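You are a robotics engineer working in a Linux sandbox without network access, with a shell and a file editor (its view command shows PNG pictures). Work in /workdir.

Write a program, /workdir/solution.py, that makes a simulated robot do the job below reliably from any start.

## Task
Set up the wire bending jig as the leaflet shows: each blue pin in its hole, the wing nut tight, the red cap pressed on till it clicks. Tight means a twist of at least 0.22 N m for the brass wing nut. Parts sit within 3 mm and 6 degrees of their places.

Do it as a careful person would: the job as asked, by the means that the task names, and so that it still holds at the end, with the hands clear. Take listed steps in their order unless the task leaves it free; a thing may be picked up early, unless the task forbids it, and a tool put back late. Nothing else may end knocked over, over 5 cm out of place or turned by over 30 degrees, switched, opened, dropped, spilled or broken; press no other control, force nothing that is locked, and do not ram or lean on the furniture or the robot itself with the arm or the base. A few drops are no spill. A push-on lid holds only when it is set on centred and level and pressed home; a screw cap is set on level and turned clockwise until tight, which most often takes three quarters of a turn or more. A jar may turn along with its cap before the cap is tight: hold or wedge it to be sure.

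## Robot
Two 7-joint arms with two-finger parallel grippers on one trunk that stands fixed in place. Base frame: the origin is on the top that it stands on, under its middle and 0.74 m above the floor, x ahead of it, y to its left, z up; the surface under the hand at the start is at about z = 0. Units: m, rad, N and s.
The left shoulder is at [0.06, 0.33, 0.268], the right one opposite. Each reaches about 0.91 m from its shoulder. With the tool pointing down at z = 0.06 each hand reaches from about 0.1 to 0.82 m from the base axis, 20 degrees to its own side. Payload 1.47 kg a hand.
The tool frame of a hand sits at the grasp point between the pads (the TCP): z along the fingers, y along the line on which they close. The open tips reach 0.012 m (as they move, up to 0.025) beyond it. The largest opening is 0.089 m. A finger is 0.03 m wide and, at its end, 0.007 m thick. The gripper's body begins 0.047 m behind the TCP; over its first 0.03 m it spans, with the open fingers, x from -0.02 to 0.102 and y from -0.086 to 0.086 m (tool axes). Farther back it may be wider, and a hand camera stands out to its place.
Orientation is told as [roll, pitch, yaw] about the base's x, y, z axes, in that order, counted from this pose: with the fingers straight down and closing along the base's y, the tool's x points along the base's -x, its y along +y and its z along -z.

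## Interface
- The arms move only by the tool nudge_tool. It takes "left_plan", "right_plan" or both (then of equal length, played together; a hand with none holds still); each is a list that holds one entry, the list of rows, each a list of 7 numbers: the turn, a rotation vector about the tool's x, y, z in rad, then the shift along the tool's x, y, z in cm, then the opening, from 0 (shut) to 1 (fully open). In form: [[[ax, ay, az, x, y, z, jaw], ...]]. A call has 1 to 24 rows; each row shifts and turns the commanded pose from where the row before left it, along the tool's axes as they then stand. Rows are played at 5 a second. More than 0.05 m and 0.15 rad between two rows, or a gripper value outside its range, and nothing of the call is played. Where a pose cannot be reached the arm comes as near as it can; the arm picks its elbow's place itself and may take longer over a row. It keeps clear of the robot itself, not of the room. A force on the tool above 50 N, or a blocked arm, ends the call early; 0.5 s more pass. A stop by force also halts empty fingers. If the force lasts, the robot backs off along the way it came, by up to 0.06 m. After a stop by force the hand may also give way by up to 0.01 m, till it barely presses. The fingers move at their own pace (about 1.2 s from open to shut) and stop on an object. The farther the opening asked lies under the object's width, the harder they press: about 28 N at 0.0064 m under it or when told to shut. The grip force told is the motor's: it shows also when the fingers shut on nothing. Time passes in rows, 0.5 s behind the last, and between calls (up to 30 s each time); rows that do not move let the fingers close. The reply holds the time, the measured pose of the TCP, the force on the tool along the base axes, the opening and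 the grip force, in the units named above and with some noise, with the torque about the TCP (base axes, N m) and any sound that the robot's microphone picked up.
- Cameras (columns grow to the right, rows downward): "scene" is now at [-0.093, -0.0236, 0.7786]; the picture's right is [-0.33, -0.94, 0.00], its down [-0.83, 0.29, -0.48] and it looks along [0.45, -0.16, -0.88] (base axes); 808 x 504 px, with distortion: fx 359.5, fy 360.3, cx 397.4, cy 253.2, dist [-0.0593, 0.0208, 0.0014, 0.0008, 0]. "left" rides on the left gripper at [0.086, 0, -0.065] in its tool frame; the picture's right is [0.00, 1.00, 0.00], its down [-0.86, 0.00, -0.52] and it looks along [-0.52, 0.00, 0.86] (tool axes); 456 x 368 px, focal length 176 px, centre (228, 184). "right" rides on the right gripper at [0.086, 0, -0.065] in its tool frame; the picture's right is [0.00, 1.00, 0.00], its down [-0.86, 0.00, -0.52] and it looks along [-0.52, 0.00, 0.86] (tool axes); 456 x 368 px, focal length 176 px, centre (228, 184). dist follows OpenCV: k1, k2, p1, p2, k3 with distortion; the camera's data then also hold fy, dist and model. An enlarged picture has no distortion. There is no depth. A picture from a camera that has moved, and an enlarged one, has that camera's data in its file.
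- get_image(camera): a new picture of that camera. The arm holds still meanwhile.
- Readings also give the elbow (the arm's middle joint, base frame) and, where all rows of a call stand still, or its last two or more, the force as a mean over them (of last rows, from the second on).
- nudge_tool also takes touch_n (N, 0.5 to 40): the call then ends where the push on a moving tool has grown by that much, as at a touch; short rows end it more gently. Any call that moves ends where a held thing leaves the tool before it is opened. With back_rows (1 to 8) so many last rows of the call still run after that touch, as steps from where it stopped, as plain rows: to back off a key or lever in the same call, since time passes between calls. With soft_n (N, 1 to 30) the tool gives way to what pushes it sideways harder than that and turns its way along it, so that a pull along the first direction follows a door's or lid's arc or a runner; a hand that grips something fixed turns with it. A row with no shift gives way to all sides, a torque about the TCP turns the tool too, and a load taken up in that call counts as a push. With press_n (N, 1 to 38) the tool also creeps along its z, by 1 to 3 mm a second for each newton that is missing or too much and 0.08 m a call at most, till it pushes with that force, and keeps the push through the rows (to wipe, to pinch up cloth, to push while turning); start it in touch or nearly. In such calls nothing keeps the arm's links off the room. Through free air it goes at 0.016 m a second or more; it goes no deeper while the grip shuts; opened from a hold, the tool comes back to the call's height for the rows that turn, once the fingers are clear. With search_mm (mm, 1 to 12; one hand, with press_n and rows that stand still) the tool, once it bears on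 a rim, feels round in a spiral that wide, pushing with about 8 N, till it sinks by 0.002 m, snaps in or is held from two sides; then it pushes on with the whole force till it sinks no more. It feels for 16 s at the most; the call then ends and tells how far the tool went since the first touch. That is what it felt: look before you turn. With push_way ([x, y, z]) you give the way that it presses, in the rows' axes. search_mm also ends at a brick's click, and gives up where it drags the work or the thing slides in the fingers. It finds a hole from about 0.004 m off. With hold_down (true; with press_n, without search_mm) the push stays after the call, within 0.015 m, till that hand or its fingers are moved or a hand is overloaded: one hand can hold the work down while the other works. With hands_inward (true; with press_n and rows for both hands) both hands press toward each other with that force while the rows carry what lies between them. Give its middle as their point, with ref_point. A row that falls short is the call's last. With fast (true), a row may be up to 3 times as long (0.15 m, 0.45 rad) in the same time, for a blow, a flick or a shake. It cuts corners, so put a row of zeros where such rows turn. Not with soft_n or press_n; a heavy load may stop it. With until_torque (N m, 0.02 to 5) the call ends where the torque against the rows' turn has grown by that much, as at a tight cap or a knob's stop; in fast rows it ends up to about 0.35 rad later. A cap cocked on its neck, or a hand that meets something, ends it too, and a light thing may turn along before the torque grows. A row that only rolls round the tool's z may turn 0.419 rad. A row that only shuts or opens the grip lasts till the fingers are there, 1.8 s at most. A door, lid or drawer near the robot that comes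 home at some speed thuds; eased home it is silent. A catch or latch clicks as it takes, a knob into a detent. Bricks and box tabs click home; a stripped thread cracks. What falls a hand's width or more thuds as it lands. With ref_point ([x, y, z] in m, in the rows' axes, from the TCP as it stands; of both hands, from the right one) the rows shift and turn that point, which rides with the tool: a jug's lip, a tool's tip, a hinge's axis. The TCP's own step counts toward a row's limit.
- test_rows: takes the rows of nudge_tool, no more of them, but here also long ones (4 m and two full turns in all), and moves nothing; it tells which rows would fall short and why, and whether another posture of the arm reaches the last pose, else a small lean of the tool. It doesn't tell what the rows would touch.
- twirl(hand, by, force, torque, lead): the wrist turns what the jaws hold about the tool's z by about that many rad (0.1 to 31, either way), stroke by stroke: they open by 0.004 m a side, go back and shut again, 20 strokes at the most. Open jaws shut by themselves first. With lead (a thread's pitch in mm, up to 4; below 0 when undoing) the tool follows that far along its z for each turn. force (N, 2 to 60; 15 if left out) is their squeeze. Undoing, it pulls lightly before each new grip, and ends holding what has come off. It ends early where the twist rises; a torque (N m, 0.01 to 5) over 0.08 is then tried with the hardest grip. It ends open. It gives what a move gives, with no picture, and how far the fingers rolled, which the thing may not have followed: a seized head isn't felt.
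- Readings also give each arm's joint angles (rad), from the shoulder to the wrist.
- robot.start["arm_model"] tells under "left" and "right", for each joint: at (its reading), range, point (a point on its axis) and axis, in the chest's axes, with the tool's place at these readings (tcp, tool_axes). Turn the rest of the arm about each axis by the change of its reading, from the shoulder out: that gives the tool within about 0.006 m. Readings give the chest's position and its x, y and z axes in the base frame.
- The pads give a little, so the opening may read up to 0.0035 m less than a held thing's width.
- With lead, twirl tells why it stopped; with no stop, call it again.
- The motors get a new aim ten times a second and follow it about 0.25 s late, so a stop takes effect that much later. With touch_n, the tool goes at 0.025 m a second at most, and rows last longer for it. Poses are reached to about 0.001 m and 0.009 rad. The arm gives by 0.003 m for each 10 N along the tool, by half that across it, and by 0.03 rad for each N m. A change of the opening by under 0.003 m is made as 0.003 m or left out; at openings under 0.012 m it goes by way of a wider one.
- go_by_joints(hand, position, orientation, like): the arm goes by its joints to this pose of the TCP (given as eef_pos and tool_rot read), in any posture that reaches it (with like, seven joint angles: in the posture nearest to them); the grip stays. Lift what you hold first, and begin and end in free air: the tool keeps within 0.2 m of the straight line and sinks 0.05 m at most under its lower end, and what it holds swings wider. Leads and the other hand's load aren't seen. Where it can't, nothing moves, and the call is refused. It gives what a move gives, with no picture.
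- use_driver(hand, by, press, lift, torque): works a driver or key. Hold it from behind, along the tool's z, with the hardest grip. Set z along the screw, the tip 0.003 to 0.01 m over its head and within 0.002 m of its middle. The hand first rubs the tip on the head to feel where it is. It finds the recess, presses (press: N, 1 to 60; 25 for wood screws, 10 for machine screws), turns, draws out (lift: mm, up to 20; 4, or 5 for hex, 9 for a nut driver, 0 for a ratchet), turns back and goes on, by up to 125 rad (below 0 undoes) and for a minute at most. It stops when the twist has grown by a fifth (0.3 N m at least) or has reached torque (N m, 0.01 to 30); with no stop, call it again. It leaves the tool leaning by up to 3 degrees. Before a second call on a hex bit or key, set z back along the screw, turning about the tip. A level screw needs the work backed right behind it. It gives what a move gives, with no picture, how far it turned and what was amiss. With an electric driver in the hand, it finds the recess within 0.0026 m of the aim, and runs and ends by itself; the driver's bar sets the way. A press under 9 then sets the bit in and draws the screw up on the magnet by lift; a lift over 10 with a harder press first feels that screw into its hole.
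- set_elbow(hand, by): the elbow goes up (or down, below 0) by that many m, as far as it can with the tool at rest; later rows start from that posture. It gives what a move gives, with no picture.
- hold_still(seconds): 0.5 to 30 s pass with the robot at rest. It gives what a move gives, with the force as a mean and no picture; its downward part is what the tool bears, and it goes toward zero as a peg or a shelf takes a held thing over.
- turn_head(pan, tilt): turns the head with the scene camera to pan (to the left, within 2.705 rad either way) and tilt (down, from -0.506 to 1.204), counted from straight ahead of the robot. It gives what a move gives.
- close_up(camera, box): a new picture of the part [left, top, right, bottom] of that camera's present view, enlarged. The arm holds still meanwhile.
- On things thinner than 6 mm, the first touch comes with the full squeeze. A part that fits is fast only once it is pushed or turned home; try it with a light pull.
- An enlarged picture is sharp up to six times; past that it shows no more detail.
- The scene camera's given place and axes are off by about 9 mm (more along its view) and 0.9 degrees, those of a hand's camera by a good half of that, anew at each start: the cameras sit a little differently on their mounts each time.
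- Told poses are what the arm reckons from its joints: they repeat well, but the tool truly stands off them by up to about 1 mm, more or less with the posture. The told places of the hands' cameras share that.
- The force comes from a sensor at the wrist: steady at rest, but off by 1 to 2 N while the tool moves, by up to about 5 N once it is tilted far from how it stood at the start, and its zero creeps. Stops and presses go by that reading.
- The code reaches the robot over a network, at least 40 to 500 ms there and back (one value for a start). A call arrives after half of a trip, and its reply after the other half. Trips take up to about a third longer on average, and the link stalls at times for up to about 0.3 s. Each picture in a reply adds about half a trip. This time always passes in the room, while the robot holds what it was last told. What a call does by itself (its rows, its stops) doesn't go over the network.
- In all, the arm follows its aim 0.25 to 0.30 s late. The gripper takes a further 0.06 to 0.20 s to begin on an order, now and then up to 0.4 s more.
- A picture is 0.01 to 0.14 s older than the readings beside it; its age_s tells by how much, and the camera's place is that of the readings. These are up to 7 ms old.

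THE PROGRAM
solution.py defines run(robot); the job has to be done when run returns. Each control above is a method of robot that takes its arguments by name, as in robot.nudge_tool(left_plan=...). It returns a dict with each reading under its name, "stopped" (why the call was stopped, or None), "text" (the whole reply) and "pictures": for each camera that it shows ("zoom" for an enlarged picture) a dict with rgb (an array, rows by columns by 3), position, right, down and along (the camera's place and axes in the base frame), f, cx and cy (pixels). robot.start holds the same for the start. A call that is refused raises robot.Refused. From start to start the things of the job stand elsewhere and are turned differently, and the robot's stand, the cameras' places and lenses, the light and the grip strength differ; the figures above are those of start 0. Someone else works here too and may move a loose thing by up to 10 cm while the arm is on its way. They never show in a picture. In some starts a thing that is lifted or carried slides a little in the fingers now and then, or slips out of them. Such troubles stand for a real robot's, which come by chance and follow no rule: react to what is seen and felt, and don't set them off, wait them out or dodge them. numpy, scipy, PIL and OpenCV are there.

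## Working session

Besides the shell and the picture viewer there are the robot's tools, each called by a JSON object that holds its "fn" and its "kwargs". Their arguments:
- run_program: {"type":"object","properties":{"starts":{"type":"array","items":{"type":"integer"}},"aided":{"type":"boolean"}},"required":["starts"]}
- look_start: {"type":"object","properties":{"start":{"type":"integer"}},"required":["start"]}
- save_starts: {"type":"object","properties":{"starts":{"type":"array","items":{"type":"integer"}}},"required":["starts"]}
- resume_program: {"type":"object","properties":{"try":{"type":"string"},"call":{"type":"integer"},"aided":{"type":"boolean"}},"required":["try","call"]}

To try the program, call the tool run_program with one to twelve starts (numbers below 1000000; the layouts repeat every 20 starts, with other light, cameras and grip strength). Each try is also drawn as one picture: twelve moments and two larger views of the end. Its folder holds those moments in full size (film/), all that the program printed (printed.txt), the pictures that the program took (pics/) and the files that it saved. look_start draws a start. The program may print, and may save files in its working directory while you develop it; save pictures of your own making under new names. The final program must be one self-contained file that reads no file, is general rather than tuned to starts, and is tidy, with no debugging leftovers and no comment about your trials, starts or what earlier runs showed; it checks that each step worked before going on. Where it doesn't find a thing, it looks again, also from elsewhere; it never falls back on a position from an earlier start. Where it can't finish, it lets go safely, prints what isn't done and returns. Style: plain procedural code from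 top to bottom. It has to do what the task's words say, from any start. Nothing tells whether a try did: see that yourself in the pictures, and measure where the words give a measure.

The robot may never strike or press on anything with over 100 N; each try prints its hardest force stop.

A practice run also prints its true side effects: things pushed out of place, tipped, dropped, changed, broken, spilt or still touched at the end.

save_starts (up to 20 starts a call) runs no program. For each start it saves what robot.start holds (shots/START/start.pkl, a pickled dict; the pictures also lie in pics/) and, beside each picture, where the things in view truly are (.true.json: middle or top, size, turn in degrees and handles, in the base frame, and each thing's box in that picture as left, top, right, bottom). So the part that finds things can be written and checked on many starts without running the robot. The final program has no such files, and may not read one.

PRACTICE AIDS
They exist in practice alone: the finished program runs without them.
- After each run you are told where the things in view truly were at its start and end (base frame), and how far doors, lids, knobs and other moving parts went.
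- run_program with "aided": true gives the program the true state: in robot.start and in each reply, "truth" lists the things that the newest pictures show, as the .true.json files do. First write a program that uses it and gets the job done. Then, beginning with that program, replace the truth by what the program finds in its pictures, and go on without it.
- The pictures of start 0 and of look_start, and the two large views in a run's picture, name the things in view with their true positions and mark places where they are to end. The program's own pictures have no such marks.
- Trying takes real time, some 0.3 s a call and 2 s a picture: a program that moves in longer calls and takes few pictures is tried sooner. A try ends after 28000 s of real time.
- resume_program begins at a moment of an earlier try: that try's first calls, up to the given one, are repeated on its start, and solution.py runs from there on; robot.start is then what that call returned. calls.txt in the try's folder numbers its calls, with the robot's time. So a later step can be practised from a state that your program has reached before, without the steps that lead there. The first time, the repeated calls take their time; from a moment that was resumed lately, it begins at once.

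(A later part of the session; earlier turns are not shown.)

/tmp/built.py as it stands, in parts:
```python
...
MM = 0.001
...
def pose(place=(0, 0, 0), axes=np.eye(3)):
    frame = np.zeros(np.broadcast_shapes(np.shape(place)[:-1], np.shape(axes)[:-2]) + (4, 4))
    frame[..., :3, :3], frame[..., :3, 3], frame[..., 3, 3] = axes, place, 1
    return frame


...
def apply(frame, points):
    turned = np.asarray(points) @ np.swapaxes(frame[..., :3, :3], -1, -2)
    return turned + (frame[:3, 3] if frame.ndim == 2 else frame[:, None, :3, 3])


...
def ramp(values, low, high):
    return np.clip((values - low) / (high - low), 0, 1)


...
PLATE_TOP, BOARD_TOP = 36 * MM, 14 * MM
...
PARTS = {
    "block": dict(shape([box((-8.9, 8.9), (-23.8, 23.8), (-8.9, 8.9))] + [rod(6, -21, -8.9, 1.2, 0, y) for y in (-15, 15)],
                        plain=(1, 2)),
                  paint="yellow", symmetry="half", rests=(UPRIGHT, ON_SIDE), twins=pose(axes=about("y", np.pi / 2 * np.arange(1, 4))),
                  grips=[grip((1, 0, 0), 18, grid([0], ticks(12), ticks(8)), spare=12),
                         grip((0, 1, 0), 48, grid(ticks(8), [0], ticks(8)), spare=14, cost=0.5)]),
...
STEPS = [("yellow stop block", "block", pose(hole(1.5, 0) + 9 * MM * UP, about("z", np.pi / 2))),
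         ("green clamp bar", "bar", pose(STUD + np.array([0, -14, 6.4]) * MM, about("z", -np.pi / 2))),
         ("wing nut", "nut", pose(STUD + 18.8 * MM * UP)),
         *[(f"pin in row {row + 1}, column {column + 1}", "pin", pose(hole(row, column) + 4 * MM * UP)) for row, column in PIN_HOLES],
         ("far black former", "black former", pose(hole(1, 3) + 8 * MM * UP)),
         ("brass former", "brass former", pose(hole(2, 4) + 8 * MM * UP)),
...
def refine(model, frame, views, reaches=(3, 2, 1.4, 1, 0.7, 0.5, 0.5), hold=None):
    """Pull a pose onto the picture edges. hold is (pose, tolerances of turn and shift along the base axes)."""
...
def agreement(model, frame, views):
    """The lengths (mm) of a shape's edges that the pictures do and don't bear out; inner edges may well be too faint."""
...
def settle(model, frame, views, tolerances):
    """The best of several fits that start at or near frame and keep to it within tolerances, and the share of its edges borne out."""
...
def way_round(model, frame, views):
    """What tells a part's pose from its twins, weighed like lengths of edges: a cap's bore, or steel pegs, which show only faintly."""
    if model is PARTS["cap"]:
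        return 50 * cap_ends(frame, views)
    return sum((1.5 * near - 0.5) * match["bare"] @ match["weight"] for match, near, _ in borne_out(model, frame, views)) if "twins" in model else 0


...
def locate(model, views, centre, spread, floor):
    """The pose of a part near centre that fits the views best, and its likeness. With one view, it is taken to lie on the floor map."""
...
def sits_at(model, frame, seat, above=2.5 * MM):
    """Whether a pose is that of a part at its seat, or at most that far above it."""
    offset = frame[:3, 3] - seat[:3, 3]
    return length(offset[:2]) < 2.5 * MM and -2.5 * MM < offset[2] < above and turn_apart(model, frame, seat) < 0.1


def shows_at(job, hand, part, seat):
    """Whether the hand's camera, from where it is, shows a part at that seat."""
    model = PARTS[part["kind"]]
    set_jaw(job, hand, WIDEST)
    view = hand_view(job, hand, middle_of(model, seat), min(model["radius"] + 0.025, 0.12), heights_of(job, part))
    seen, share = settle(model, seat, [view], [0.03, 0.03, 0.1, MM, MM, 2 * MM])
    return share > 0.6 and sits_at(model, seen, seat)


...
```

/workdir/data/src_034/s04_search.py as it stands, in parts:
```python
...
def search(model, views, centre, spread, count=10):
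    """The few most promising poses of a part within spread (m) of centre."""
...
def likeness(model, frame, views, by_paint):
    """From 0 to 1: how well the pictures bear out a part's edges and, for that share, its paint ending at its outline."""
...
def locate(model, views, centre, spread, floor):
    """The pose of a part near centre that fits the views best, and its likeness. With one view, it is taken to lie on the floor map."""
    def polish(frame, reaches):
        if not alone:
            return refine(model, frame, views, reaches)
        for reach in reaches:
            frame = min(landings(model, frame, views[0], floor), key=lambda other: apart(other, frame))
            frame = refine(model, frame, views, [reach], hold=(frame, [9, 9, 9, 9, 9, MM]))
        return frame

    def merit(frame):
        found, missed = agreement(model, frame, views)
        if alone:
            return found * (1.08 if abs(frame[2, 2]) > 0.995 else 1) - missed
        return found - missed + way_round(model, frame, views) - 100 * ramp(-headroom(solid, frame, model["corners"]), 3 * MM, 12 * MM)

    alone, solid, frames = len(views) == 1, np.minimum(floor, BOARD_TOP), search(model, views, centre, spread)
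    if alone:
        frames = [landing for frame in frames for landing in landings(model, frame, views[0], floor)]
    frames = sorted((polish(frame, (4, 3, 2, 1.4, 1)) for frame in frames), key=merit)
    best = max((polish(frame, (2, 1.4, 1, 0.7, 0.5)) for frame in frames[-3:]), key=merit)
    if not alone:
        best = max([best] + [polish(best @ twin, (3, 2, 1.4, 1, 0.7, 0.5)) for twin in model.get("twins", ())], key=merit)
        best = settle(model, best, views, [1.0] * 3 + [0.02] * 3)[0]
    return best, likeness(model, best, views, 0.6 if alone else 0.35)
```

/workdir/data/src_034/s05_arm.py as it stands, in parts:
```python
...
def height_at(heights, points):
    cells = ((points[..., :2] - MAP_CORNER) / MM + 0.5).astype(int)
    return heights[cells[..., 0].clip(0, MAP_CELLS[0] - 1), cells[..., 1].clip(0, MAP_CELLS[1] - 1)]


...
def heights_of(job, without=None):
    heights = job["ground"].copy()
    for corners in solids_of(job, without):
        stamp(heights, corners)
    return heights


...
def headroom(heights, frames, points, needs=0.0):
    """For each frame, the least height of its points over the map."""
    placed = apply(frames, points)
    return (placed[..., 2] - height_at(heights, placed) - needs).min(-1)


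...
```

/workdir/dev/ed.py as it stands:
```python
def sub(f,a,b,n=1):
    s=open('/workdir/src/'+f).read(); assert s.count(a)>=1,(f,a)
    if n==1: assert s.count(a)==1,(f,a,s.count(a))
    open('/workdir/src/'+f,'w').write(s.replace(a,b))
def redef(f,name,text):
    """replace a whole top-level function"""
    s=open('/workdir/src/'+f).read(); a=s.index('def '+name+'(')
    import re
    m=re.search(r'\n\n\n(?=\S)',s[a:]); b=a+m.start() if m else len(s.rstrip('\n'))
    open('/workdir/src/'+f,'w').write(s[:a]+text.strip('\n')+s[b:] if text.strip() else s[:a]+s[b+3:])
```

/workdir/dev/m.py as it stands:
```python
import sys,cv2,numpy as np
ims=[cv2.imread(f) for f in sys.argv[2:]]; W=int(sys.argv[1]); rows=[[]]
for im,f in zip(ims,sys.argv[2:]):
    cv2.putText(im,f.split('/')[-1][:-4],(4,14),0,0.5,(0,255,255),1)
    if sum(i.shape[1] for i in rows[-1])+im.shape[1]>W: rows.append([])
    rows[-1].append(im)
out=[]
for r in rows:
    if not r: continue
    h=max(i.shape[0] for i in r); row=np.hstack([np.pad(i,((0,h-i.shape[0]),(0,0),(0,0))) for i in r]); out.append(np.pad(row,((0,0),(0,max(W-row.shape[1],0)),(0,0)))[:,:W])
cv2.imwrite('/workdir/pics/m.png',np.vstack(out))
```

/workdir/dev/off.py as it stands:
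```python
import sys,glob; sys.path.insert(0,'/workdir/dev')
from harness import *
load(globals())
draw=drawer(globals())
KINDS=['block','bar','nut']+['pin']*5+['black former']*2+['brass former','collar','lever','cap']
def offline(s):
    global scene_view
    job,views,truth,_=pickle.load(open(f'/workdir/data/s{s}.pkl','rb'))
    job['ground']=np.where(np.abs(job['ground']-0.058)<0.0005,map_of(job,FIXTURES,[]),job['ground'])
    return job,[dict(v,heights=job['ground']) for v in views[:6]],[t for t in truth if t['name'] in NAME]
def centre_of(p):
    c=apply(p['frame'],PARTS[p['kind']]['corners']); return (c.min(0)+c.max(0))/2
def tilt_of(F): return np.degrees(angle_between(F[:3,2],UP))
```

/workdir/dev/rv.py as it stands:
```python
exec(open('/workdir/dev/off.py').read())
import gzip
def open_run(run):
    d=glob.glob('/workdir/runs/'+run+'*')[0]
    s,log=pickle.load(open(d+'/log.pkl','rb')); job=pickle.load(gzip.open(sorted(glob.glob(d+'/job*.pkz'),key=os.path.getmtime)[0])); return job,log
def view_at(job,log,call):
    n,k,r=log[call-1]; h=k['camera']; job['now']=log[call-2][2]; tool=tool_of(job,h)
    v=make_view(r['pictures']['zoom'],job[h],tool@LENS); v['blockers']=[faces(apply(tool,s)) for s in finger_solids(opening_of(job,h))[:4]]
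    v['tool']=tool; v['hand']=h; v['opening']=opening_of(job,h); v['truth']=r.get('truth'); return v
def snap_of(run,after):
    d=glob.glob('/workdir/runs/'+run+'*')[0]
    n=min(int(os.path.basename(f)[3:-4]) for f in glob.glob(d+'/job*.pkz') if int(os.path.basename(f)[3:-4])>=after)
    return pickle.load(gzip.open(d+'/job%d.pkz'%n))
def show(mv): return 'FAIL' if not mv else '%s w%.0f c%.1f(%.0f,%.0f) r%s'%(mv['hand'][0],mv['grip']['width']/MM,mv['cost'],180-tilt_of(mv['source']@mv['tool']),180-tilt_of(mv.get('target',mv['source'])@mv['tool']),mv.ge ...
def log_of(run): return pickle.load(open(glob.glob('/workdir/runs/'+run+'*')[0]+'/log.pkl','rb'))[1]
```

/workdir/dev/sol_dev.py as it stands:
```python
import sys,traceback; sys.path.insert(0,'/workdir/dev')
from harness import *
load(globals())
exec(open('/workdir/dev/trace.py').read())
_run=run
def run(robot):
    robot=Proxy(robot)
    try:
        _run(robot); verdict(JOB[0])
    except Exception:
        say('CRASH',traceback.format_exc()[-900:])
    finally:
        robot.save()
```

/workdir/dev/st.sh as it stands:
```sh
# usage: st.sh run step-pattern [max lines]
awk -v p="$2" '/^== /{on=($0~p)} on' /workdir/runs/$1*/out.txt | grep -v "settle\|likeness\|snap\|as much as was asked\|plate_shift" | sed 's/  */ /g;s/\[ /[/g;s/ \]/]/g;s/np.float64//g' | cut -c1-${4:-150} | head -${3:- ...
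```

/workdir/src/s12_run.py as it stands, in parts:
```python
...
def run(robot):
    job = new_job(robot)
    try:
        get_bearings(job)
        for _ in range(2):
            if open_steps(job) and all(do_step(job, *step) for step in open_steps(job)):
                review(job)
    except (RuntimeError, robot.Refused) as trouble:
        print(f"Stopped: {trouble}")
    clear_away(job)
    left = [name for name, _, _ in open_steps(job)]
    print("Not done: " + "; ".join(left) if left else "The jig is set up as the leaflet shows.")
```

```bash
cd /workdir; sh dev/st.sh 035_start102 brass 40 170; echo; sh dev/st.sh 035_start107 yellow 14 170; echo; sh dev/st.sh 035_start121 green 30 170; echo; sh dev/st.sh 035_start134 near 70 170; grep -h "FOLLOW" runs/035_start104/out.txt; grep -h "plate_shift" runs/035_start104/out.txt | tr '\n' ';'
```

```text
== brass former t=982
#511 inspect brass former at [0.193 0.235 0.022] tilt 0 truth [0.3 -0.4 0.] t0 y73.0 9s
#511 plan_move right w22 cost 2.1 lean 8,8 rest None 
#521 pick False open 88.9 grip 0 hold 20s
#527 inspect brass former at [0.166 0.24 0.002] tilt 58 truth [86.6 -45.8 20.] t0 y74.0 8s
#527 plan_move right w24 cost 16.1 lean 15,15 rest 2 8s
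#531 pick False open 34.1 grip 0 hold 10s
#538 inspect ('brass former', False) 13s
#548 survey [] 17s
#555 inspect black former at [0.202 0.182 0.022] tilt 0 truth [-0. -0.1 0.] t0 y-70.0 10s
#555 plan_move right w30 cost 0.8 lean 0,0 rest 0 
#571 check_hold True hold [0.1 0.2 20.2] tilt 0.1 truth [1.1 -0.4 -0.5] t0 y-70.0 
#571 pick True open 29.6 grip 28 hold [0.1 0.2 20.2] 31s
#576 check_hold True hold [0.1 0.2 20.3] tilt 0.1 truth [-0.7 -0.3 0.4] t0 y-39.0 
#580 set_down True 20s
#587 inspect brass former at [0.252 0.195 0.022] tilt 0 truth [0.5 -0.7 0.1] t0 y74.0 10s
#587 plan_move left w22 cost 1.7 lean 8,8 rest None 
#602 check_hold True hold [-0.5 -0. 23.7] tilt 0.1 truth [0.3 -0.4 0.4] t0 y74.0 
#602 pick True open 22.1 grip 28 hold [-0.5 -0. 23.7] 30s
#605 check_hold True hold [-0.4 -0. 23.6] tilt 0.0 truth [0.5 -0.6 0.2] t0 y130.0 
#609 insert over -0.3 18s
#614 fit True 27s
#614 STEP brass former True 216s

== yellow stop block t=98
#60 survey [] 39s
#67 inspect block at [0.24 0.35 0.036] tilt 4 truth [-0.1 -0.6 -0.1] t3 y43.0 25s
#67 plan_move left w18 cost 0.8 lean 20,22 rest None 
#76 pick False open 30.0 grip 0 hold 16s
#84 survey [] 91s
#92 inspect block at [0.291 0.352 0.023] tilt 90 truth [0.9 0.7 0.1] t90 y33.0 17s
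#92 plan_move left w48 cost 1.1 lean 15,15 rest 1 
#102 check_hold True hold [-0.5 -0.1 26.6] tilt 90.5 truth [1.4 1.3 0.7] t90 y-147.0 
#102 pick True open 47.9 grip 22 hold [-0.5 -0.1 26.6] 25s
#105 check_hold True hold [-0.5 -0.1 26.6] tilt 90.2 truth [0.8 -2.5 0.2] t89 y-25.0 
#109 set_down True 20s
#116 inspect block at [0.371 0.223 0.023] tilt 90 truth [0.9 -1.9 0.1] t90 y-30.0 11s
#116 plan_move right w48 cost 6.3 lean 30,60 rest None 

== green clamp bar t=152
#101 inspect bar at [0.172 -0.283 0.024] tilt 90 truth [3.8 -1. 0.2] t90 y-122.0 11s
#101 plan_move right w56 cost 11.0 lean 30,30 rest 2 5s
 stop #115 nudge_tool in row 2 (right hand): the held thing left the tool
#118 pick False open 66.1 grip 0 hold 34s
#125 inspect bar at [0.154 -0.283 0.02] tilt 91 truth [-0.8 -9.7 0.3] t90 y179.0 10s
#125 plan_move left w24 cost 11.0 lean 15,15 rest 2 6s
#141 check_hold False hold [-20.4 4.8 33.2] tilt 90.5 truth [-3.4 -4. -2.1] t90 y180.0 
#144 pick False open 33.4 grip 0 hold 47s
#151 inspect bar at [0.151 -0.279 0.019] tilt 90 truth [-0. 0.3 0.1] t90 y180.0 13s
#151 plan_move left w16 cost 15.5 lean 60,60 rest 2 
#151 plan_push right cost 5.1 step [-0.085 0.085 0.] 
#170 inspect bar at [0.098 -0.21 0.01] tilt 90 truth [-0.8 -1.2 -0.1] t90 y176.0 14s
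#170 push_clear True to [0.098 -0.21 0.01] truth [-0.8 -4.9 -0.1] t90 y176.0 50s
#176 inspect bar at [0.098 -0.21 0.01] tilt 90 truth [-0.9 -1.3 -0.] t90 y176.0 13s
#176 plan_move right w52 cost 8.7 lean 37,52 rest None 
#186 check_hold True hold [-4.2 0.1 28.7] tilt 87.5 truth [-1. -1.5 0.5] t90 y176.0 
#186 pick True open 52.1 grip 28 hold [-4.2 0.1 28.7] 19s
#189 check_hold True hold [-3.9 0.1 28.4] tilt 1.0 truth [-0.5 -0.3 0.3] t2 y-90.0 
#193 insert over -0.5 18s
#198 fit True 25s
#198 STEP green clamp bar True 238s

== near black former t=1241
#607 inspect ('black former', False) 21s
#614 survey [] 14s
#621 inspect ('black former', False) 91s
#628 survey ['black former'] 15s
#638 inspect black former at [0.152 0.378 0.015] tilt 34 truth [-0.8 0.3 0.2] t34 y-75.0 9s
#644 inspect black former at [0.151 0.378 0.015] tilt 34 truth [-0.5 0.2 0.2] t34 y-75.0 10s
#644 plan_move left w32 cost 16.0 lean 60,60 rest 2 
#644 plan_push left cost 7.1 step [0. 0.09 0.] 
#656 inspect black former at [0.151 0.378 0.015] tilt 34 truth [-0.5 0.3 0.2] t34 y-75.0 11s
#656 push_clear True to [0.151 0.378 0.015] truth [-0.5 0.3 0.2] t34 y-75.0 32s
#662 inspect black former at [0.152 0.378 0.015] tilt 34 truth [-0.6 0.2 0.2] t34 y-75.0 11s
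#662 plan_move left w32 cost 15.9 lean 60,60 rest 2 5s
#673 check_hold True hold [-15. -0. 31.1] tilt 29.7 truth [0.5 -0.1 -0.] t30 y-71.0 
#673 pick True open 25.5 grip 28 hold [-15. -0. 31.1] 27s
#673 set_down False 
REFUSED go_by_joints it found no way there; nothing moved
REFUSED go_by_joints it found no way there; nothing moved
REFUSED go_by_joints it found no way there; nothing moved
 stop #681 go_by_joints (left hand): the held thing left the tool
#681 travel left failed 18s
#681 line_up failed 18s
#681 set_down False 19s
#691 survey [] 10s
#699 inspect black former at [0.265 0.262 0.029] tilt 90 truth [-0.1 0.3 0.] t90 y-162.0 12s
#699 plan_move right w30 cost 8.8 lean 45,45 rest None 
#714 check_hold True hold [2.9 -0.4 26.6] tilt 89.4 truth [-0.2 0.1 -0.2] t90 y-161.0 
#714 pick True open 29.3 grip 28 hold [2.9 -0.4 26.6] 34s
#720 check_hold True hold [2.7 -0.4 26.9] tilt 179.7 truth [-0.2 -0.1 0.1] t1 y-64.0 
#724 insert over -0.1 26s
#729 fit True 35s
#729 STEP near black former True 362s
#413 FOLLOW [ 0.9 -0.4  0. ] -0.21
#478 FOLLOW [-2.  1.  0.] 0.23
#515 FOLLOW [ 1.8 -0.7 -0. ] -0.16
#601 FOLLOW [-1.6  0.7  0. ] 0.14
#660 FOLLOW [ 1.4 -1.2  0. ] -0.13
#80    plate_shift [ 0.6 -0.9 -0.2] -0.27 ;#108    plate_shift [ 0.4 -0.3  0.1] -0.13 ;#136   plate_shift [0. 0. 0.] 0.00 ;#191    plate_shift [-0.8 -0.  -0.3] 0.07 ;#209   plate_shift [-0.7  0.5 -0.1] 0.06 ;#308    plate_shift [ 0.7 -0.6 -0.2] -0.04 ;#336    plate_shift [ 1.  -0.4 -0. ] -0.14 ;#368    plate_shift [ 0.8 -0.4  0.1] -0.18 ;#398    plate_shift [ 0.8 -0.4 -0.2] -0.21 ;#430    plate_shift [-0.6  0.5 -0.2] -0.04 ;#465    plate_shift [-1.8  1.   0.4] 0.21 ;#502    plate_shift [ 1.7 -0.7 -0.5] -0.16 ;#554    plate_shift [ 0.1 -0.5 -0.1] -0.08 ;#588    plate_shift [-1.4  0.8 -0.2] 0.14 ;#646    plate_shift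 [-0.  0. -0.] 0.00 ;
```

```bash
cd /workdir; cp dev/sol_dev.py solution.py; python dev/m.py 1368 runs/035_start102/d527*brass* runs/035_start102/d53*pick* runs/035_start134/d607* runs/035_start134/d621* runs/035_start121/d101* runs/035_start121/d125*
```

```text
(no output)
```

View /workdir/pics/m.png

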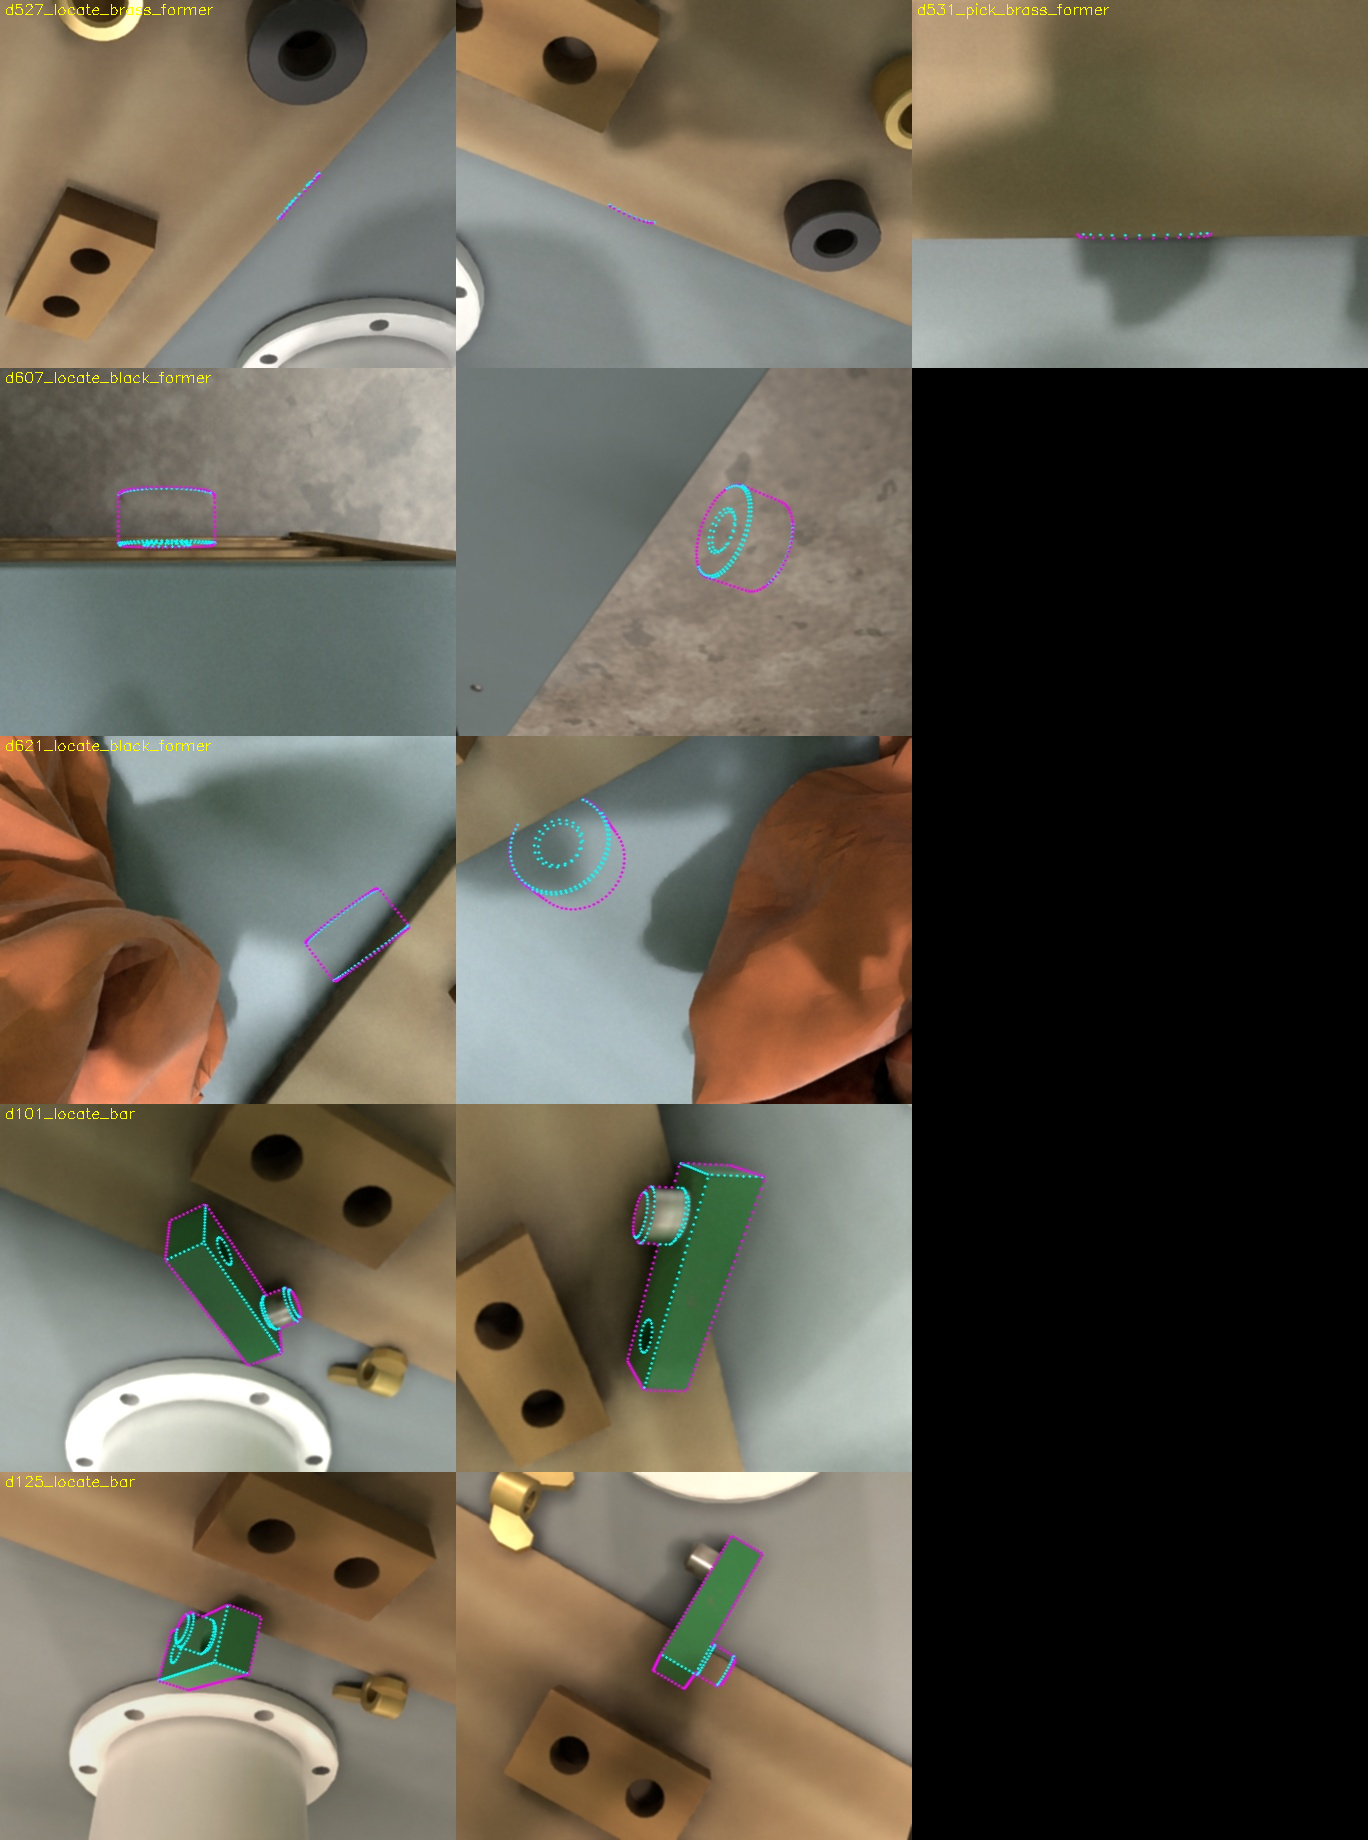

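```bash
cd /workdir; cat > dev/t71.py <<'EOF'
exec(open('/workdir/dev/rv.py').read())
def case(run,call,kind,at,snapat):
    job=snap_of(run,snapat); log=log_of(run)
    calls=[c for c in range(call-7,call+1) if log[c-1][0]=='close_up'][-2:]
    part=[p for p in job['parts'] if p['kind']==kind and not p['done']][0]
    part['frame']=pose(at)
    views=[dict(view_at(job,log,c),heights=heights_of(job,part)) for c in calls]
    return job,part,views
job,part,views=case('035_start121',125,'bar',[0.154,-0.283,0.02],90)
model=PARTS['bar']
best,fit=locate(model,views,part['frame'][:3,3],0.016,job['floor']); print(fit,best[:3,3])
solid=np.minimum(job['floor'],BOARD_TOP)
for tw in [np.eye(4),*model['twins']]:
    f=refine(model,best@tw,views,(3,2,1.4,1,0.7,0.5))
    print(agreement(model,f,views).round(0),'way %.1f'%way_round(model,f,views),'head %.1f'%(headroom(solid,f,model['corners'])/MM),f[:3,3].round(4),f[:3,2].round(2),f[:3,0].round(2))
job,part,views=case('035_start102',527,'brass former',[0.166,0.24,0.002],500)
model=PARTS['brass former']
best,fit=locate(model,views,part['frame'][:3,3],0.016,job['floor']); print(fit,best[:3,3],agreement(model,best,views))
pts=apply(best,model['skin']); print((pts[:,2]<height_at(np.minimum(job['floor'],BOARD_TOP),pts)-2*MM).mean())
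EOF
python dev/t71.py; sed -n 1,92p src/s05_arm.py
```

```text
0.9081906843431965 [ 0.154 -0.283  0.02 ]
[293.  31.] way 10.1 head -0.0 [ 0.154 -0.283  0.02 ] [0.01 1.   0.01] [-0.91  0.01 -0.41]
[271.  75.] way -49.7 head -0.0 [ 0.154 -0.283  0.02 ] [-0.01 -1.   -0.01] [-0.91  0.01 -0.41]
[277.  62.] way -26.4 head -0.1 [ 0.154 -0.283  0.02 ] [-0.   -1.   -0.01] [ 0.91 -0.01  0.41]
[272.  65.] way -28.2 head -0.0 [ 0.154 -0.283  0.02 ] [0.01 1.   0.01] [ 0.91 -0.01  0.41]
0.5090700502308587 [0.166 0.254 0.002] [35.243  7.   ]
0.6261682242990654


# ---------------------------------------------------------------- the room as a map of heights, a mm to the cell

MAP_CORNER = np.array([-0.2, -0.95])
MAP_CELLS = (1050, 1900)
SIDE_ROOMS = (2, 5, 10)
UNSEEN = [box((680, 860), (-950, 950), (0, 1500)), box((150, 680), (-800, 800), (0, 140))]


def stamp(heights, corners):
    """Raise the map to the top of a solid."""
    low = np.clip(((corners.min(0)[:2] - MAP_CORNER) / MM).astype(int), 0, MAP_CELLS)
    high = np.clip(((corners.max(0)[:2] - MAP_CORNER) / MM).astype(int) + 2, 0, MAP_CELLS)
    cells = grid(np.arange(low[0], high[0]), np.arange(low[1], high[1]), [0]) * MM + np.r_[MAP_CORNER, 0]
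    enter, leave = ray_spans(faces(corners), cells, UP[None])
    patch = heights[low[0]:high[0], low[1]:high[1]]
    np.maximum(patch, np.where(enter < leave, leave, 0).reshape(patch.shape), out=patch)


def height_at(heights, points):
    cells = ((points[..., :2] - MAP_CORNER) / MM + 0.5).astype(int)
    return heights[cells[..., 0].clip(0, MAP_CELLS[0] - 1), cells[..., 1].clip(0, MAP_CELLS[1] - 1)]


def disc(radius):
    return cv2.getStructuringElement(cv2.MORPH_ELLIPSE, (2 * radius + 1,) * 2)


def solids_of(job, without=None):
    """The solids of every known part but one."""
    return [apply(part["frame"], corners) for part in job["parts"] if part is not without and part["frame"] is not None
            for corners in PARTS[part["kind"]]["solids"]]


def heights_of(job, without=None):
    heights = job["ground"].copy()
    for corners in solids_of(job, without):
        stamp(heights, corners)
    return heights


def room_of(job, without=None):
    """The map as it is, widened by each of SIDE_ROOMS, and widened by the radius of an arm."""
    heights = heights_of(job, without)
    near = np.dstack([cv2.dilate(heights, disc(side)) for side in SIDE_ROOMS])
    wide = cv2.resize(cv2.dilate(near[::10, ::10, -1], disc(5)), MAP_CELLS[::-1], interpolation=cv2.INTER_NEAREST)
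    return dict(bare=heights, near=near, wide=wide)


def headroom(heights, frames, points, needs=0.0):
    """For each frame, the least height of its points over the map."""
    placed = apply(frames, points)
    return (placed[..., 2] - height_at(heights, placed) - needs).min(-1)


# ---------------------------------------------------------------- the arms

DOWNWARD = np.diag([-1.0, 1.0, -1.0])
MAST = (np.array([[0.0, 0.0, 0.0]]), np.array([[-0.06, 0.0, 0.8]]), np.array([0.06]))
LINK_RADII = np.array([0.06, 0.06, 0.06, 0.055, 0.06, 0.055, 0.055, 0.05, 0.045])
# The robot keeps these balls (x, y, z, radius) of a finger, from its tip, and of half a hand 7 mm off two drums
# (x, radius, bottom, top) round an arm's foot. What it stands on is on the map.
FINGER_BALLS = np.vstack([grid([-15, 15], [0, 7], [0, -8, -17], [0]), [(0, 1, -15, 15.5), (-1, 48, -69, 7)]]) * MM
HAND_BALLS = np.array([(3, 32, -45, 23), (98, 10, -74, 6), (-35, 11, -97, 23), (4, 24, -141, 31), (0, 0, -197, 45)]) * MM
FOOT_DRUMS = np.array([(16.6, 60.7, 34, 89.5), (9, 56.5, 89.5, 330)]) * MM
FOOT = [rod(65, 0, 12), rod(52, 0, 40)]
ANY_OPENING = (0.02, WIDEST)
PARKING = np.array([1.1, -0.25, -2.8, 1.75, 0.0, 1.2, 0.0])


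def facing(yaw, pitch=0.0):
    """The tool's axes with its camera on the side that yaw points away from, raised by pitch."""
    return about("z", yaw) @ about("y", pitch) @ DOWNWARD


def arm_of(start, hand):
    model, chest = start["arm_model"][hand], pose(start["chest position"], np.array(start["chest axes"]).T)
    axes = unit(np.array(model["axis"]) @ chest[:3, :3].T)
    return dict(hand=hand, at=np.array(model["at"]), limits=np.array(model["range"]), points=apply(chest, model["point"]),
                axes=axes, crosses=np.cross(np.eye(3), axes[:, None]),
                tool=chest @ pose(model["tcp"], np.array(model["tool_axes"]).T))


def chain(arm, angles):
    """For rows of joint angles: the tool's poses, and a point on each joint's axis with its direction."""
    change = (angles - arm["at"])[..., None, None]
    turns = np.eye(3) + np.sin(change) * arm["crosses"] + (1 - np.cos(change)) * (arm["crosses"] @ arm["crosses"])
    turned, offset, points, axes = np.tile(np.eye(3), (len(angles), 1, 1)), 0, [], []
    for joint in range(7):
        points.append(turned @ arm["points"][joint] + offset)
        axes.append(turned @ arm["axes"][joint])
```

```bash
cd /workdir; cat > dev/t72.py <<'EOF'
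exec(open('/workdir/dev/t71.py').read().split("job,part,views=case(")[0])
job,part,views=case('035_start121',125,'bar',[0.172,-0.283,0.024],90)
model=PARTS['bar']
_r=refine
best,fit=locate(model,views,part['frame'][:3,3],0.016,job['floor']); print(fit,best[:3,3],best[:3,2].round(2),best[:3,0].round(2))
solid=np.minimum(job['floor'],BOARD_TOP)
for tw in [np.eye(4),*model['twins']]:
    f=refine(model,best@tw,views,(3,2,1.4,1,0.7,0.5))
    print(agreement(model,f,views).round(0),'way %.1f'%way_round(model,f,views),'head %.1f'%(headroom(solid,f,model['corners'])/MM),f[:3,3].round(4),f[:3,2].round(2),f[:3,0].round(2))
EOF
python dev/t72.py; grep -n "#125\|#118" runs/035_start121/out.txt
```

```text
0.9079381272563072 [ 0.154 -0.283  0.02 ] [0.01 1.   0.01] [-0.91  0.01 -0.41]
[293.  31.] way 10.2 head -0.0 [ 0.154 -0.283  0.02 ] [0.01 1.   0.01] [-0.91  0.01 -0.41]
[271.  75.] way -49.8 head -0.0 [ 0.154 -0.283  0.02 ] [-0.01 -1.   -0.01] [-0.91  0.01 -0.41]
[278.  62.] way -26.2 head -0.1 [ 0.154 -0.283  0.02 ] [-0.   -1.   -0.01] [ 0.91 -0.01  0.41]
[272.  64.] way -28.1 head -0.0 [ 0.154 -0.283  0.02 ] [0.01 1.   0.01] [ 0.91 -0.01  0.41]
26:#118 pick False open 66.1 grip 0 hold  34s
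27:#125  likeness locate bar 0.82 
28:#125 inspect bar at [ 0.154 -0.283  0.02 ] tilt 91 truth [-0.8 -9.7  0.3] t90 y179.0 10s
29:#125 plan_move left w24 cost 11.0 lean 15,15 rest 2 6s
```

```bash
cd /workdir; cat > dev/t72.py <<'EOF'
exec(open('/workdir/dev/t71.py').read().split("job,part,views=case(")[0])
job,part,views=case('035_start121',125,'bar',[0.172,-0.283,0.024],90)
model=PARTS['bar']
solid=np.minimum(job['floor'],BOARD_TOP)
rng=np.random.default_rng(0)
for k in range(12):
    best,fit=locate(model,views,part['frame'][:3,3]+rng.uniform(-1,1,3)*MM,0.016,job['floor']); print('%.2f'%fit,best[:3,3],best[:3,2].round(2),best[:3,0].round(2))
    if fit<0.88:
      for tw in [np.eye(4),*model['twins']]:
        f=refine(model,best@tw,views,(3,2,1.4,1,0.7,0.5))
        print('    ',agreement(model,f,views).round(0),'way %.1f'%way_round(model,f,views),'head %.1f'%(headroom(solid,f,model['corners'])/MM),f[:3,3].round(4),f[:3,2].round(2),f[:3,0].round(2))
EOF
python dev/t72.py; ls dev | tr '\n' ' '; grep -l "way_round\|twin" dev/*.py
```

```text
0.91 [ 0.154 -0.283  0.02 ] [0.01 1.   0.01] [-0.91  0.01 -0.41]
0.91 [ 0.154 -0.283  0.02 ] [0.01 1.   0.01] [-0.91  0.01 -0.41]
0.91 [ 0.154 -0.283  0.02 ] [0.01 1.   0.01] [-0.91  0.01 -0.41]
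0.91 [ 0.154 -0.283  0.02 ] [0.01 1.   0.01] [-0.91  0.01 -0.41]
0.82 [ 0.154 -0.283  0.02 ] [-0.   -1.   -0.01] [ 0.91 -0.01  0.41]
     [277.  62.] way -26.3 head -0.1 [ 0.154 -0.283  0.02 ] [-0.   -1.   -0.01] [ 0.91 -0.01  0.41]
     [272.  64.] way -28.1 head -0.0 [ 0.154 -0.283  0.02 ] [0.01 1.   0.01] [ 0.91 -0.01  0.41]
     [294.  30.] way 11.4 head -0.0 [ 0.154 -0.283  0.02 ] [0.01 1.   0.01] [-0.91  0.01 -0.41]
     [271.  75.] way -49.7 head -0.0 [ 0.154 -0.283  0.02 ] [-0.01 -1.   -0.01] [-0.91  0.01 -0.41]
0.91 [ 0.154 -0.283  0.02 ] [0.01 1.   0.01] [-0.91  0.01 -0.41]
0.91 [ 0.154 -0.283  0.02 ] [0.01 1.   0.01] [-0.91  0.01 -0.41]
0.91 [ 0.154 -0.283  0.02 ] [0.01 1.   0.01] [-0.91  0.01 -0.41]
0.91 [ 0.154 -0.283  0.02 ] [0.01 1.   0.01] [-0.91  0.01 -0.41]
0.82 [ 0.154 -0.283  0.02 ] [-0.   -1.   -0.01] [ 0.91 -0.01  0.41]
     [278.  62.] way -26.2 head -0.1 [ 0.154 -0.283  0.02 ] [-0.   -1.   -0.01] [ 0.91 -0.01  0.41]
     [272.  64.] way -28.0 head -0.0 [ 0.154 -0.283  0.02 ] [0.01 1.   0.01] [ 0.91 -0.01  0.41]
     [293.  31.] way 10.1 head -0.0 [ 0.154 -0.283  0.02 ] [0.01 1.   0.01] [-0.91  0.01 -0.41]
     [271.  75.] way -49.8 head -0.0 [ 0.154 -0.283  0.02 ] [-0.01 -1.   -0.01] [-0.91  0.01 -0.41]
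0.91 [ 0.154 -0.283  0.02 ] [0.01 1.   0.01] [-0.91  0.01 -0.41]
0.91 [ 0.154 -0.283  0.02 ] [0.01 1.   0.01] [-0.91  0.01 -0.41]
__pycache__ base.py both.sh build.py cal.pkl cl.py dig.py ed.py fits.pkl harness.py hs.py lib.py m.py mkres.py mont.py off.py plot.py recal.py rv.py sol_dev.py sol_keep.py sol_keep2.py sol_survey.py st.sh t1.py t10.py t11.py t12.py t13.py t14.py t15.py t16.py t17.py t18.py t19.py t2.py t20.py t21.py t22.py t23.py t24.py t25.py t26.py t27.py t28.py t29.py t3.py t30.py t31.py t32.py t33.py t34.py t35.py t36.py t37.py t38.py t39.py t4.py t40.py t41.py t5.py t50.py t51.py t52.py t53.py t54.py t55.py t56.py t57.py t58.py t59.py t6.py t60.py t61.py t62.py t63.py t64.py t7.py t70.py t71.py t72.py t8.py t9.py t_cal.py t_cal2.py t_dims.py t_fit.py t_fix.py trace.py v_geom.py v_parts.py v_pic.py v_search.py dev/t51.py
dev/t71.py
dev/t72.py
```

```bash
cd /workdir; cat > /tmp/e4.py <<'EOF'
exec(open('/workdir/dev/ed.py').read())
sub('s04_search.py','''        best = max([best] + [polish(best @ twin, (3, 2, 1.4, 1, 0.7, 0.5)) for twin in model.get("twins", ())], key=merit)
        best = settle(model, best, views, [1.0] * 3 + [0.02] * 3)[0]
    return best, likeness(model, best, views, 0.6 if alone else 0.35)
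''','''        best = settle(model, best, views, freely)[0]
        best = max([best] + [settle(model, best @ twin, views, freely)[0] for twin in model.get("twins", ())], key=merit)
    surface = apply(best, model["skin"])
    buried = np.mean(surface[:, 2] < height_at(solid, surface) - 2 * MM)
    return best, likeness(model, best, views, 0.6 if alone else 0.35) * ramp(buried, 0.5, 0.3)
''')
sub('s04_search.py','''    alone, solid, frames = len(views) == 1, np.minimum(floor, BOARD_TOP), search(model, views, centre, spread)
''','''    alone, solid, freely = len(views) == 1, np.minimum(floor, BOARD_TOP), [1.0] * 3 + [0.02] * 3
    frames = search(model, views, centre, spread)
''')
EOF
python /tmp/e4.py; cat dev/t51.py; cat dev/both.sh; python dev/t72.py | grep -c 0.91
```

```text
exec(open('/workdir/dev/rv.py').read())
D=pickle.load(open('/workdir/data/pegs.pkl','rb'))
half=int(sys.argv[1])
for i,d in enumerate(D):
    if i%2!=half: continue
    model=PARTS[d['kind']]; views=d['views']
    job=dict(plate=d['plate']); floor=cv2.erode(map_of(job,FIXTURES[:2],[]),disc(2)); ground=map_of(job,FIXTURES,[])
    views=[dict(v,heights=ground) for v in views]
    f,fit=locate(model,views,d['at'],0.016,floor)
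    ts=[t for v in views for t in v['truth'] if NAME.get(t['name'])==d['kind']]
    mid=apply(f,(model['corners'].min(0)+model['corners'].max(0))/2); e=length(mid-ts[0]['centre'])/MM
    m=[agreement(model,f@t,views)@[1,-1]+way_round(model,f@t,views) for t in [np.eye(4)]+list(model['twins'])]
    if e>2 or m[0]-max(m[1:])<20: print(d['run'],d['n'],d['kind'],'err %.1f'%e,'fit %.2f'%fit,np.round(m))
export OMP_NUM_THREADS=1
(python $1 20 21 22 23 24 25 26 27 28 29 > /tmp/a.txt 2>&1 &  python $1 30 31 32 33 34 35 36 37 38 39 >/tmp/b.txt 2>&1; wait); cat /tmp/a.txt /tmp/b.txt | sed 's/np.float64//g'
16
```

```bash
cd /workdir; export OMP_NUM_THREADS=1; python dev/t72.py | cut -c1-150 & (python dev/t51.py 0 > /tmp/a.txt; python dev/t51.py 1 >> /tmp/a.txt) ; wait; cat /tmp/a.txt
```

```text
0.91 [ 0.154 -0.283  0.02 ] [0.01 1.   0.01] [-0.91  0.01 -0.41]
0.91 [ 0.154 -0.283  0.02 ] [0.01 1.   0.01] [-0.91  0.01 -0.41]
0.91 [ 0.154 -0.283  0.02 ] [0.01 1.   0.01] [-0.91  0.01 -0.41]
0.91 [ 0.154 -0.283  0.02 ] [0.01 1.   0.01] [-0.91  0.01 -0.41]
0.82 [ 0.154 -0.283  0.02 ] [-0.   -1.   -0.01] [ 0.91 -0.01  0.41]
     [279.  61.] way -24.5 head -0.1 [ 0.154 -0.283  0.02 ] [-0.   -1.   -0.01] [ 0.91 -0.01  0.41]
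     [272.  64.] way -28.1 head -0.0 [ 0.154 -0.283  0.02 ] [0.01 1.   0.01] [ 0.91 -0.01  0.41]
     [293.  31.] way 10.2 head -0.0 [ 0.154 -0.283  0.02 ] [0.01 1.   0.01] [-0.91  0.01 -0.41]
     [271.  75.] way -49.8 head -0.0 [ 0.154 -0.283  0.02 ] [-0.01 -1.   -0.01] [-0.91  0.01 -0.41]
0.91 [ 0.154 -0.283  0.02 ] [0.01 1.   0.01] [-0.91  0.01 -0.41]
0.91 [ 0.154 -0.283  0.02 ] [0.01 1.   0.01] [-0.91  0.01 -0.41]
0.91 [ 0.154 -0.283  0.02 ] [0.01 1.   0.01] [-0.91  0.01 -0.41]
0.91 [ 0.154 -0.283  0.02 ] [0.01 1.   0.01] [-0.91  0.01 -0.41]
0.91 [ 0.154 -0.283  0.02 ] [0.01 1.   0.01] [-0.91  0.01 -0.41]
0.91 [ 0.154 -0.283  0.02 ] [0.01 1.   0.01] [-0.91  0.01 -0.41]
0.91 [ 0.154 -0.283  0.02 ] [0.01 1.   0.01] [-0.91  0.01 -0.41]Traceback (most recent call last):
  File "/workdir/dev/t51.py", line 7, in <module>
    job=dict(plate=d['plate']); floor=cv2.erode(map_of(job,FIXTURES[:2],[]),disc(2)); ground=map_of(job,FIXTURES,[])
                                                ~~~~~~^^^^^^^^^^^^^^^^^^^^^
  File "s07_look.py", line 68, in map_of
KeyError: 'left'
Traceback (most recent call last):
  File "/workdir/dev/t51.py", line 7, in <module>
    job=dict(plate=d['plate']); floor=cv2.erode(map_of(job,FIXTURES[:2],[]),disc(2)); ground=map_of(job,FIXTURES,[])
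                                                ~~~~~~^^^^^^^^^^^^^^^^^^^^^
  File "s07_look.py", line 68, in map_of
KeyError: 'left'
```

```bash
cd /workdir; cat > /tmp/e4.py <<'EOF'
exec(open('/workdir/dev/ed.py').read())
sub('s04_search.py','''        best = max([best] + [settle(model, best @ twin, views, freely)[0] for twin in model.get("twins", ())], key=merit)
''','''        for _ in range(2):
            best = max([best] + [settle(model, best @ twin, views, freely)[0] for twin in model.get("twins", ())], key=merit)
''')
EOF
python /tmp/e4.py; sed -i "s/job=dict(plate=d\['plate'\]);/job=dict(plate=d['plate'],left=dict(points=np.array([[0.06,0.33,0.268]])),right=dict(points=np.array([[0.06,-0.33,0.268]])));/" dev/t51.py; export OMP_NUM_THREADS=1; (python dev/t72.py | cut -c1-150;python dev/t51.py 1 > /tmp/b.txt) & (time python dev/t51.py 0 > /tmp/a.txt) ; wait; cat /tmp/a.txt /tmp/b.txt
```

```text
0.91 [ 0.154 -0.283  0.02 ] [0.01 1.   0.01] [-0.91  0.01 -0.41]
0.91 [ 0.154 -0.283  0.02 ] [0.01 1.   0.01] [-0.91  0.01 -0.41]
0.91 [ 0.154 -0.283  0.02 ] [0.01 1.   0.01] [-0.91  0.01 -0.41]
0.91 [ 0.154 -0.283  0.02 ] [0.01 1.   0.01] [-0.91  0.01 -0.41]
0.91 [ 0.154 -0.283  0.02 ] [0.01 1.   0.01] [-0.91  0.01 -0.41]
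0.91 [ 0.154 -0.283  0.02 ] [0.01 1.   0.01] [-0.91  0.01 -0.41]
0.91 [ 0.154 -0.283  0.02 ] [0.01 1.   0.01] [-0.91  0.01 -0.41]
0.91 [ 0.154 -0.283  0.02 ] [0.01 1.   0.01] [-0.91  0.01 -0.41]
0.91 [ 0.154 -0.283  0.02 ] [0.01 1.   0.01] [-0.91  0.01 -0.41]
0.91 [ 0.154 -0.283  0.02 ] [0.01 1.   0.01] [-0.91  0.01 -0.41]
0.91 [ 0.154 -0.283  0.02 ] [0.01 1.   0.01] [-0.91  0.01 -0.41]
0.91 [ 0.154 -0.283  0.02 ] [0.01 1.   0.01] [-0.91  0.01 -0.41]
030_start63 93 block err 0.8 fit 0.69 [ 188. -116.  -25.  176.]
026_start53 93 bar err 0.4 fit 0.89 [311. 238. 202. 294.]
026_start56 94 bar err 0.8 fit 0.81 [245. 145. 161. 230.]
real	2m33.561s
user	2m30.557s
sys	0m1.645s
```

```bash
cd /workdir; cat > dev/t73.py <<'EOF'
exec(open('/workdir/dev/rv.py').read())
import re
for d in sorted(glob.glob('/workdir/runs/035_*'))+['/workdir/runs/030_start63']:
    run=os.path.basename(d); log=log_of(run); out=[]
    for f in sorted(glob.glob(d+'/d*_shows_at_*')):
        kind=f.split('shows_at_')[1][:-4]; call=int(os.path.basename(f)[1:].split('_')[0])
        if kind not in('block','bar','cap'): continue
        n=max(k for k in (int(os.path.basename(g)[3:-4]) for g in glob.glob(d+'/job*.pkz')) if k<call)
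        job=snap_of(run,n); part=[p for p in job['parts'] if p['kind']==kind][0]; model=PARTS[kind]
        view=dict(view_at(job,log,call),heights=heights_of(job,part)); seat=job['plate']@[s[2] for s in STEPS if s[1]==kind][0]
        seen,share=settle(model,seat,[view],[0.03,0.03,0.1,MM,MM,2*MM])
        out.append('%s %.2f %s'%(kind,share,np.round([way_round(model,seen@t,[view]) for t in [np.eye(4),*model['twins']]]).astype(int)))
    print(run,out)
EOF
python dev/t73.py
```

```text
035_start102 ['block 0.98 [  0 -49 -57 -38]', 'bar 0.95 [  0 -28 -19   0]', 'cap 0.99 [ 39 -39]']
035_start104 ['block 0.98 [  0 -49 -58 -37]', 'bar 0.95 [  0 -33 -12   0]']
035_start105 ['block 0.98 [  0 -49 -63 -44]', 'bar 0.95 [  0 -33 -16   0]']
035_start107 ['block 0.96 [  0 -63 -62 -34]', 'bar 0.97 [  0 -21 -14   0]', 'cap 1.00 [ 41 -41]']
035_start109 ['block 0.98 [  0 -39 -57 -30]', 'bar 0.97 [  0 -30 -15   0]']
035_start113 ['block 0.97 [  0 -38 -49 -34]', 'bar 0.96 [  0 -15  -9   0]']
035_start117 ['block 0.98 [  0 -46 -63 -35]', 'bar 0.97 [  0 -32 -14   0]']
035_start118 ['block 0.97 [  0 -47 -56 -38]', 'bar 0.96 [  0 -33 -17   0]']
035_start119 ['block 0.95 [  0 -41 -51 -38]', 'bar 0.96 [  0 -23 -26   0]', 'cap 0.99 [ 41 -42]']
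035_start121 ['block 0.82 [  0 -62 -56 -16]', 'bar 0.96 [  0 -33  -5   0]', 'cap 0.97 [ 37 -38]']
035_start123 ['block 0.91 [  0 -51 -62 -10]', 'bar 0.97 [  0 -30 -11   0]']
035_start134 ['block 0.99 [  0 -43 -61 -41]', 'bar 0.97 [  0 -33 -18   0]']
030_start63 ['block 0.97 [  0  30 -55 -35]', 'bar 0.96 [  0 -24 -11   0]']
```

```bash
cd /workdir; cat > /tmp/e5.py <<'EOF'
exec(open('/workdir/dev/ed.py').read())
sub('s11_fit.py','''    """Whether the hand's camera, from where it is, shows a part at that seat."""''','''    """Whether the hand's camera, from where it is, shows a part at that seat and the right way round."""''')
sub('s11_fit.py','''    return share > 0.6 and sits_at(model, seen, seat)
''','''    rival = max((way_round(model, seen @ twin, [view]) for twin in model.get("twins", ())), default=0)
    return share > 0.6 and sits_at(model, seen, seat) and rival < way_round(model, seen, [view]) + 5
''')
EOF
python /tmp/e5.py; python dev/build.py /tmp/built.py; cp dev/sol_dev.py solution.py
```

```text
unused top: []
lines 2206 longest 158
```

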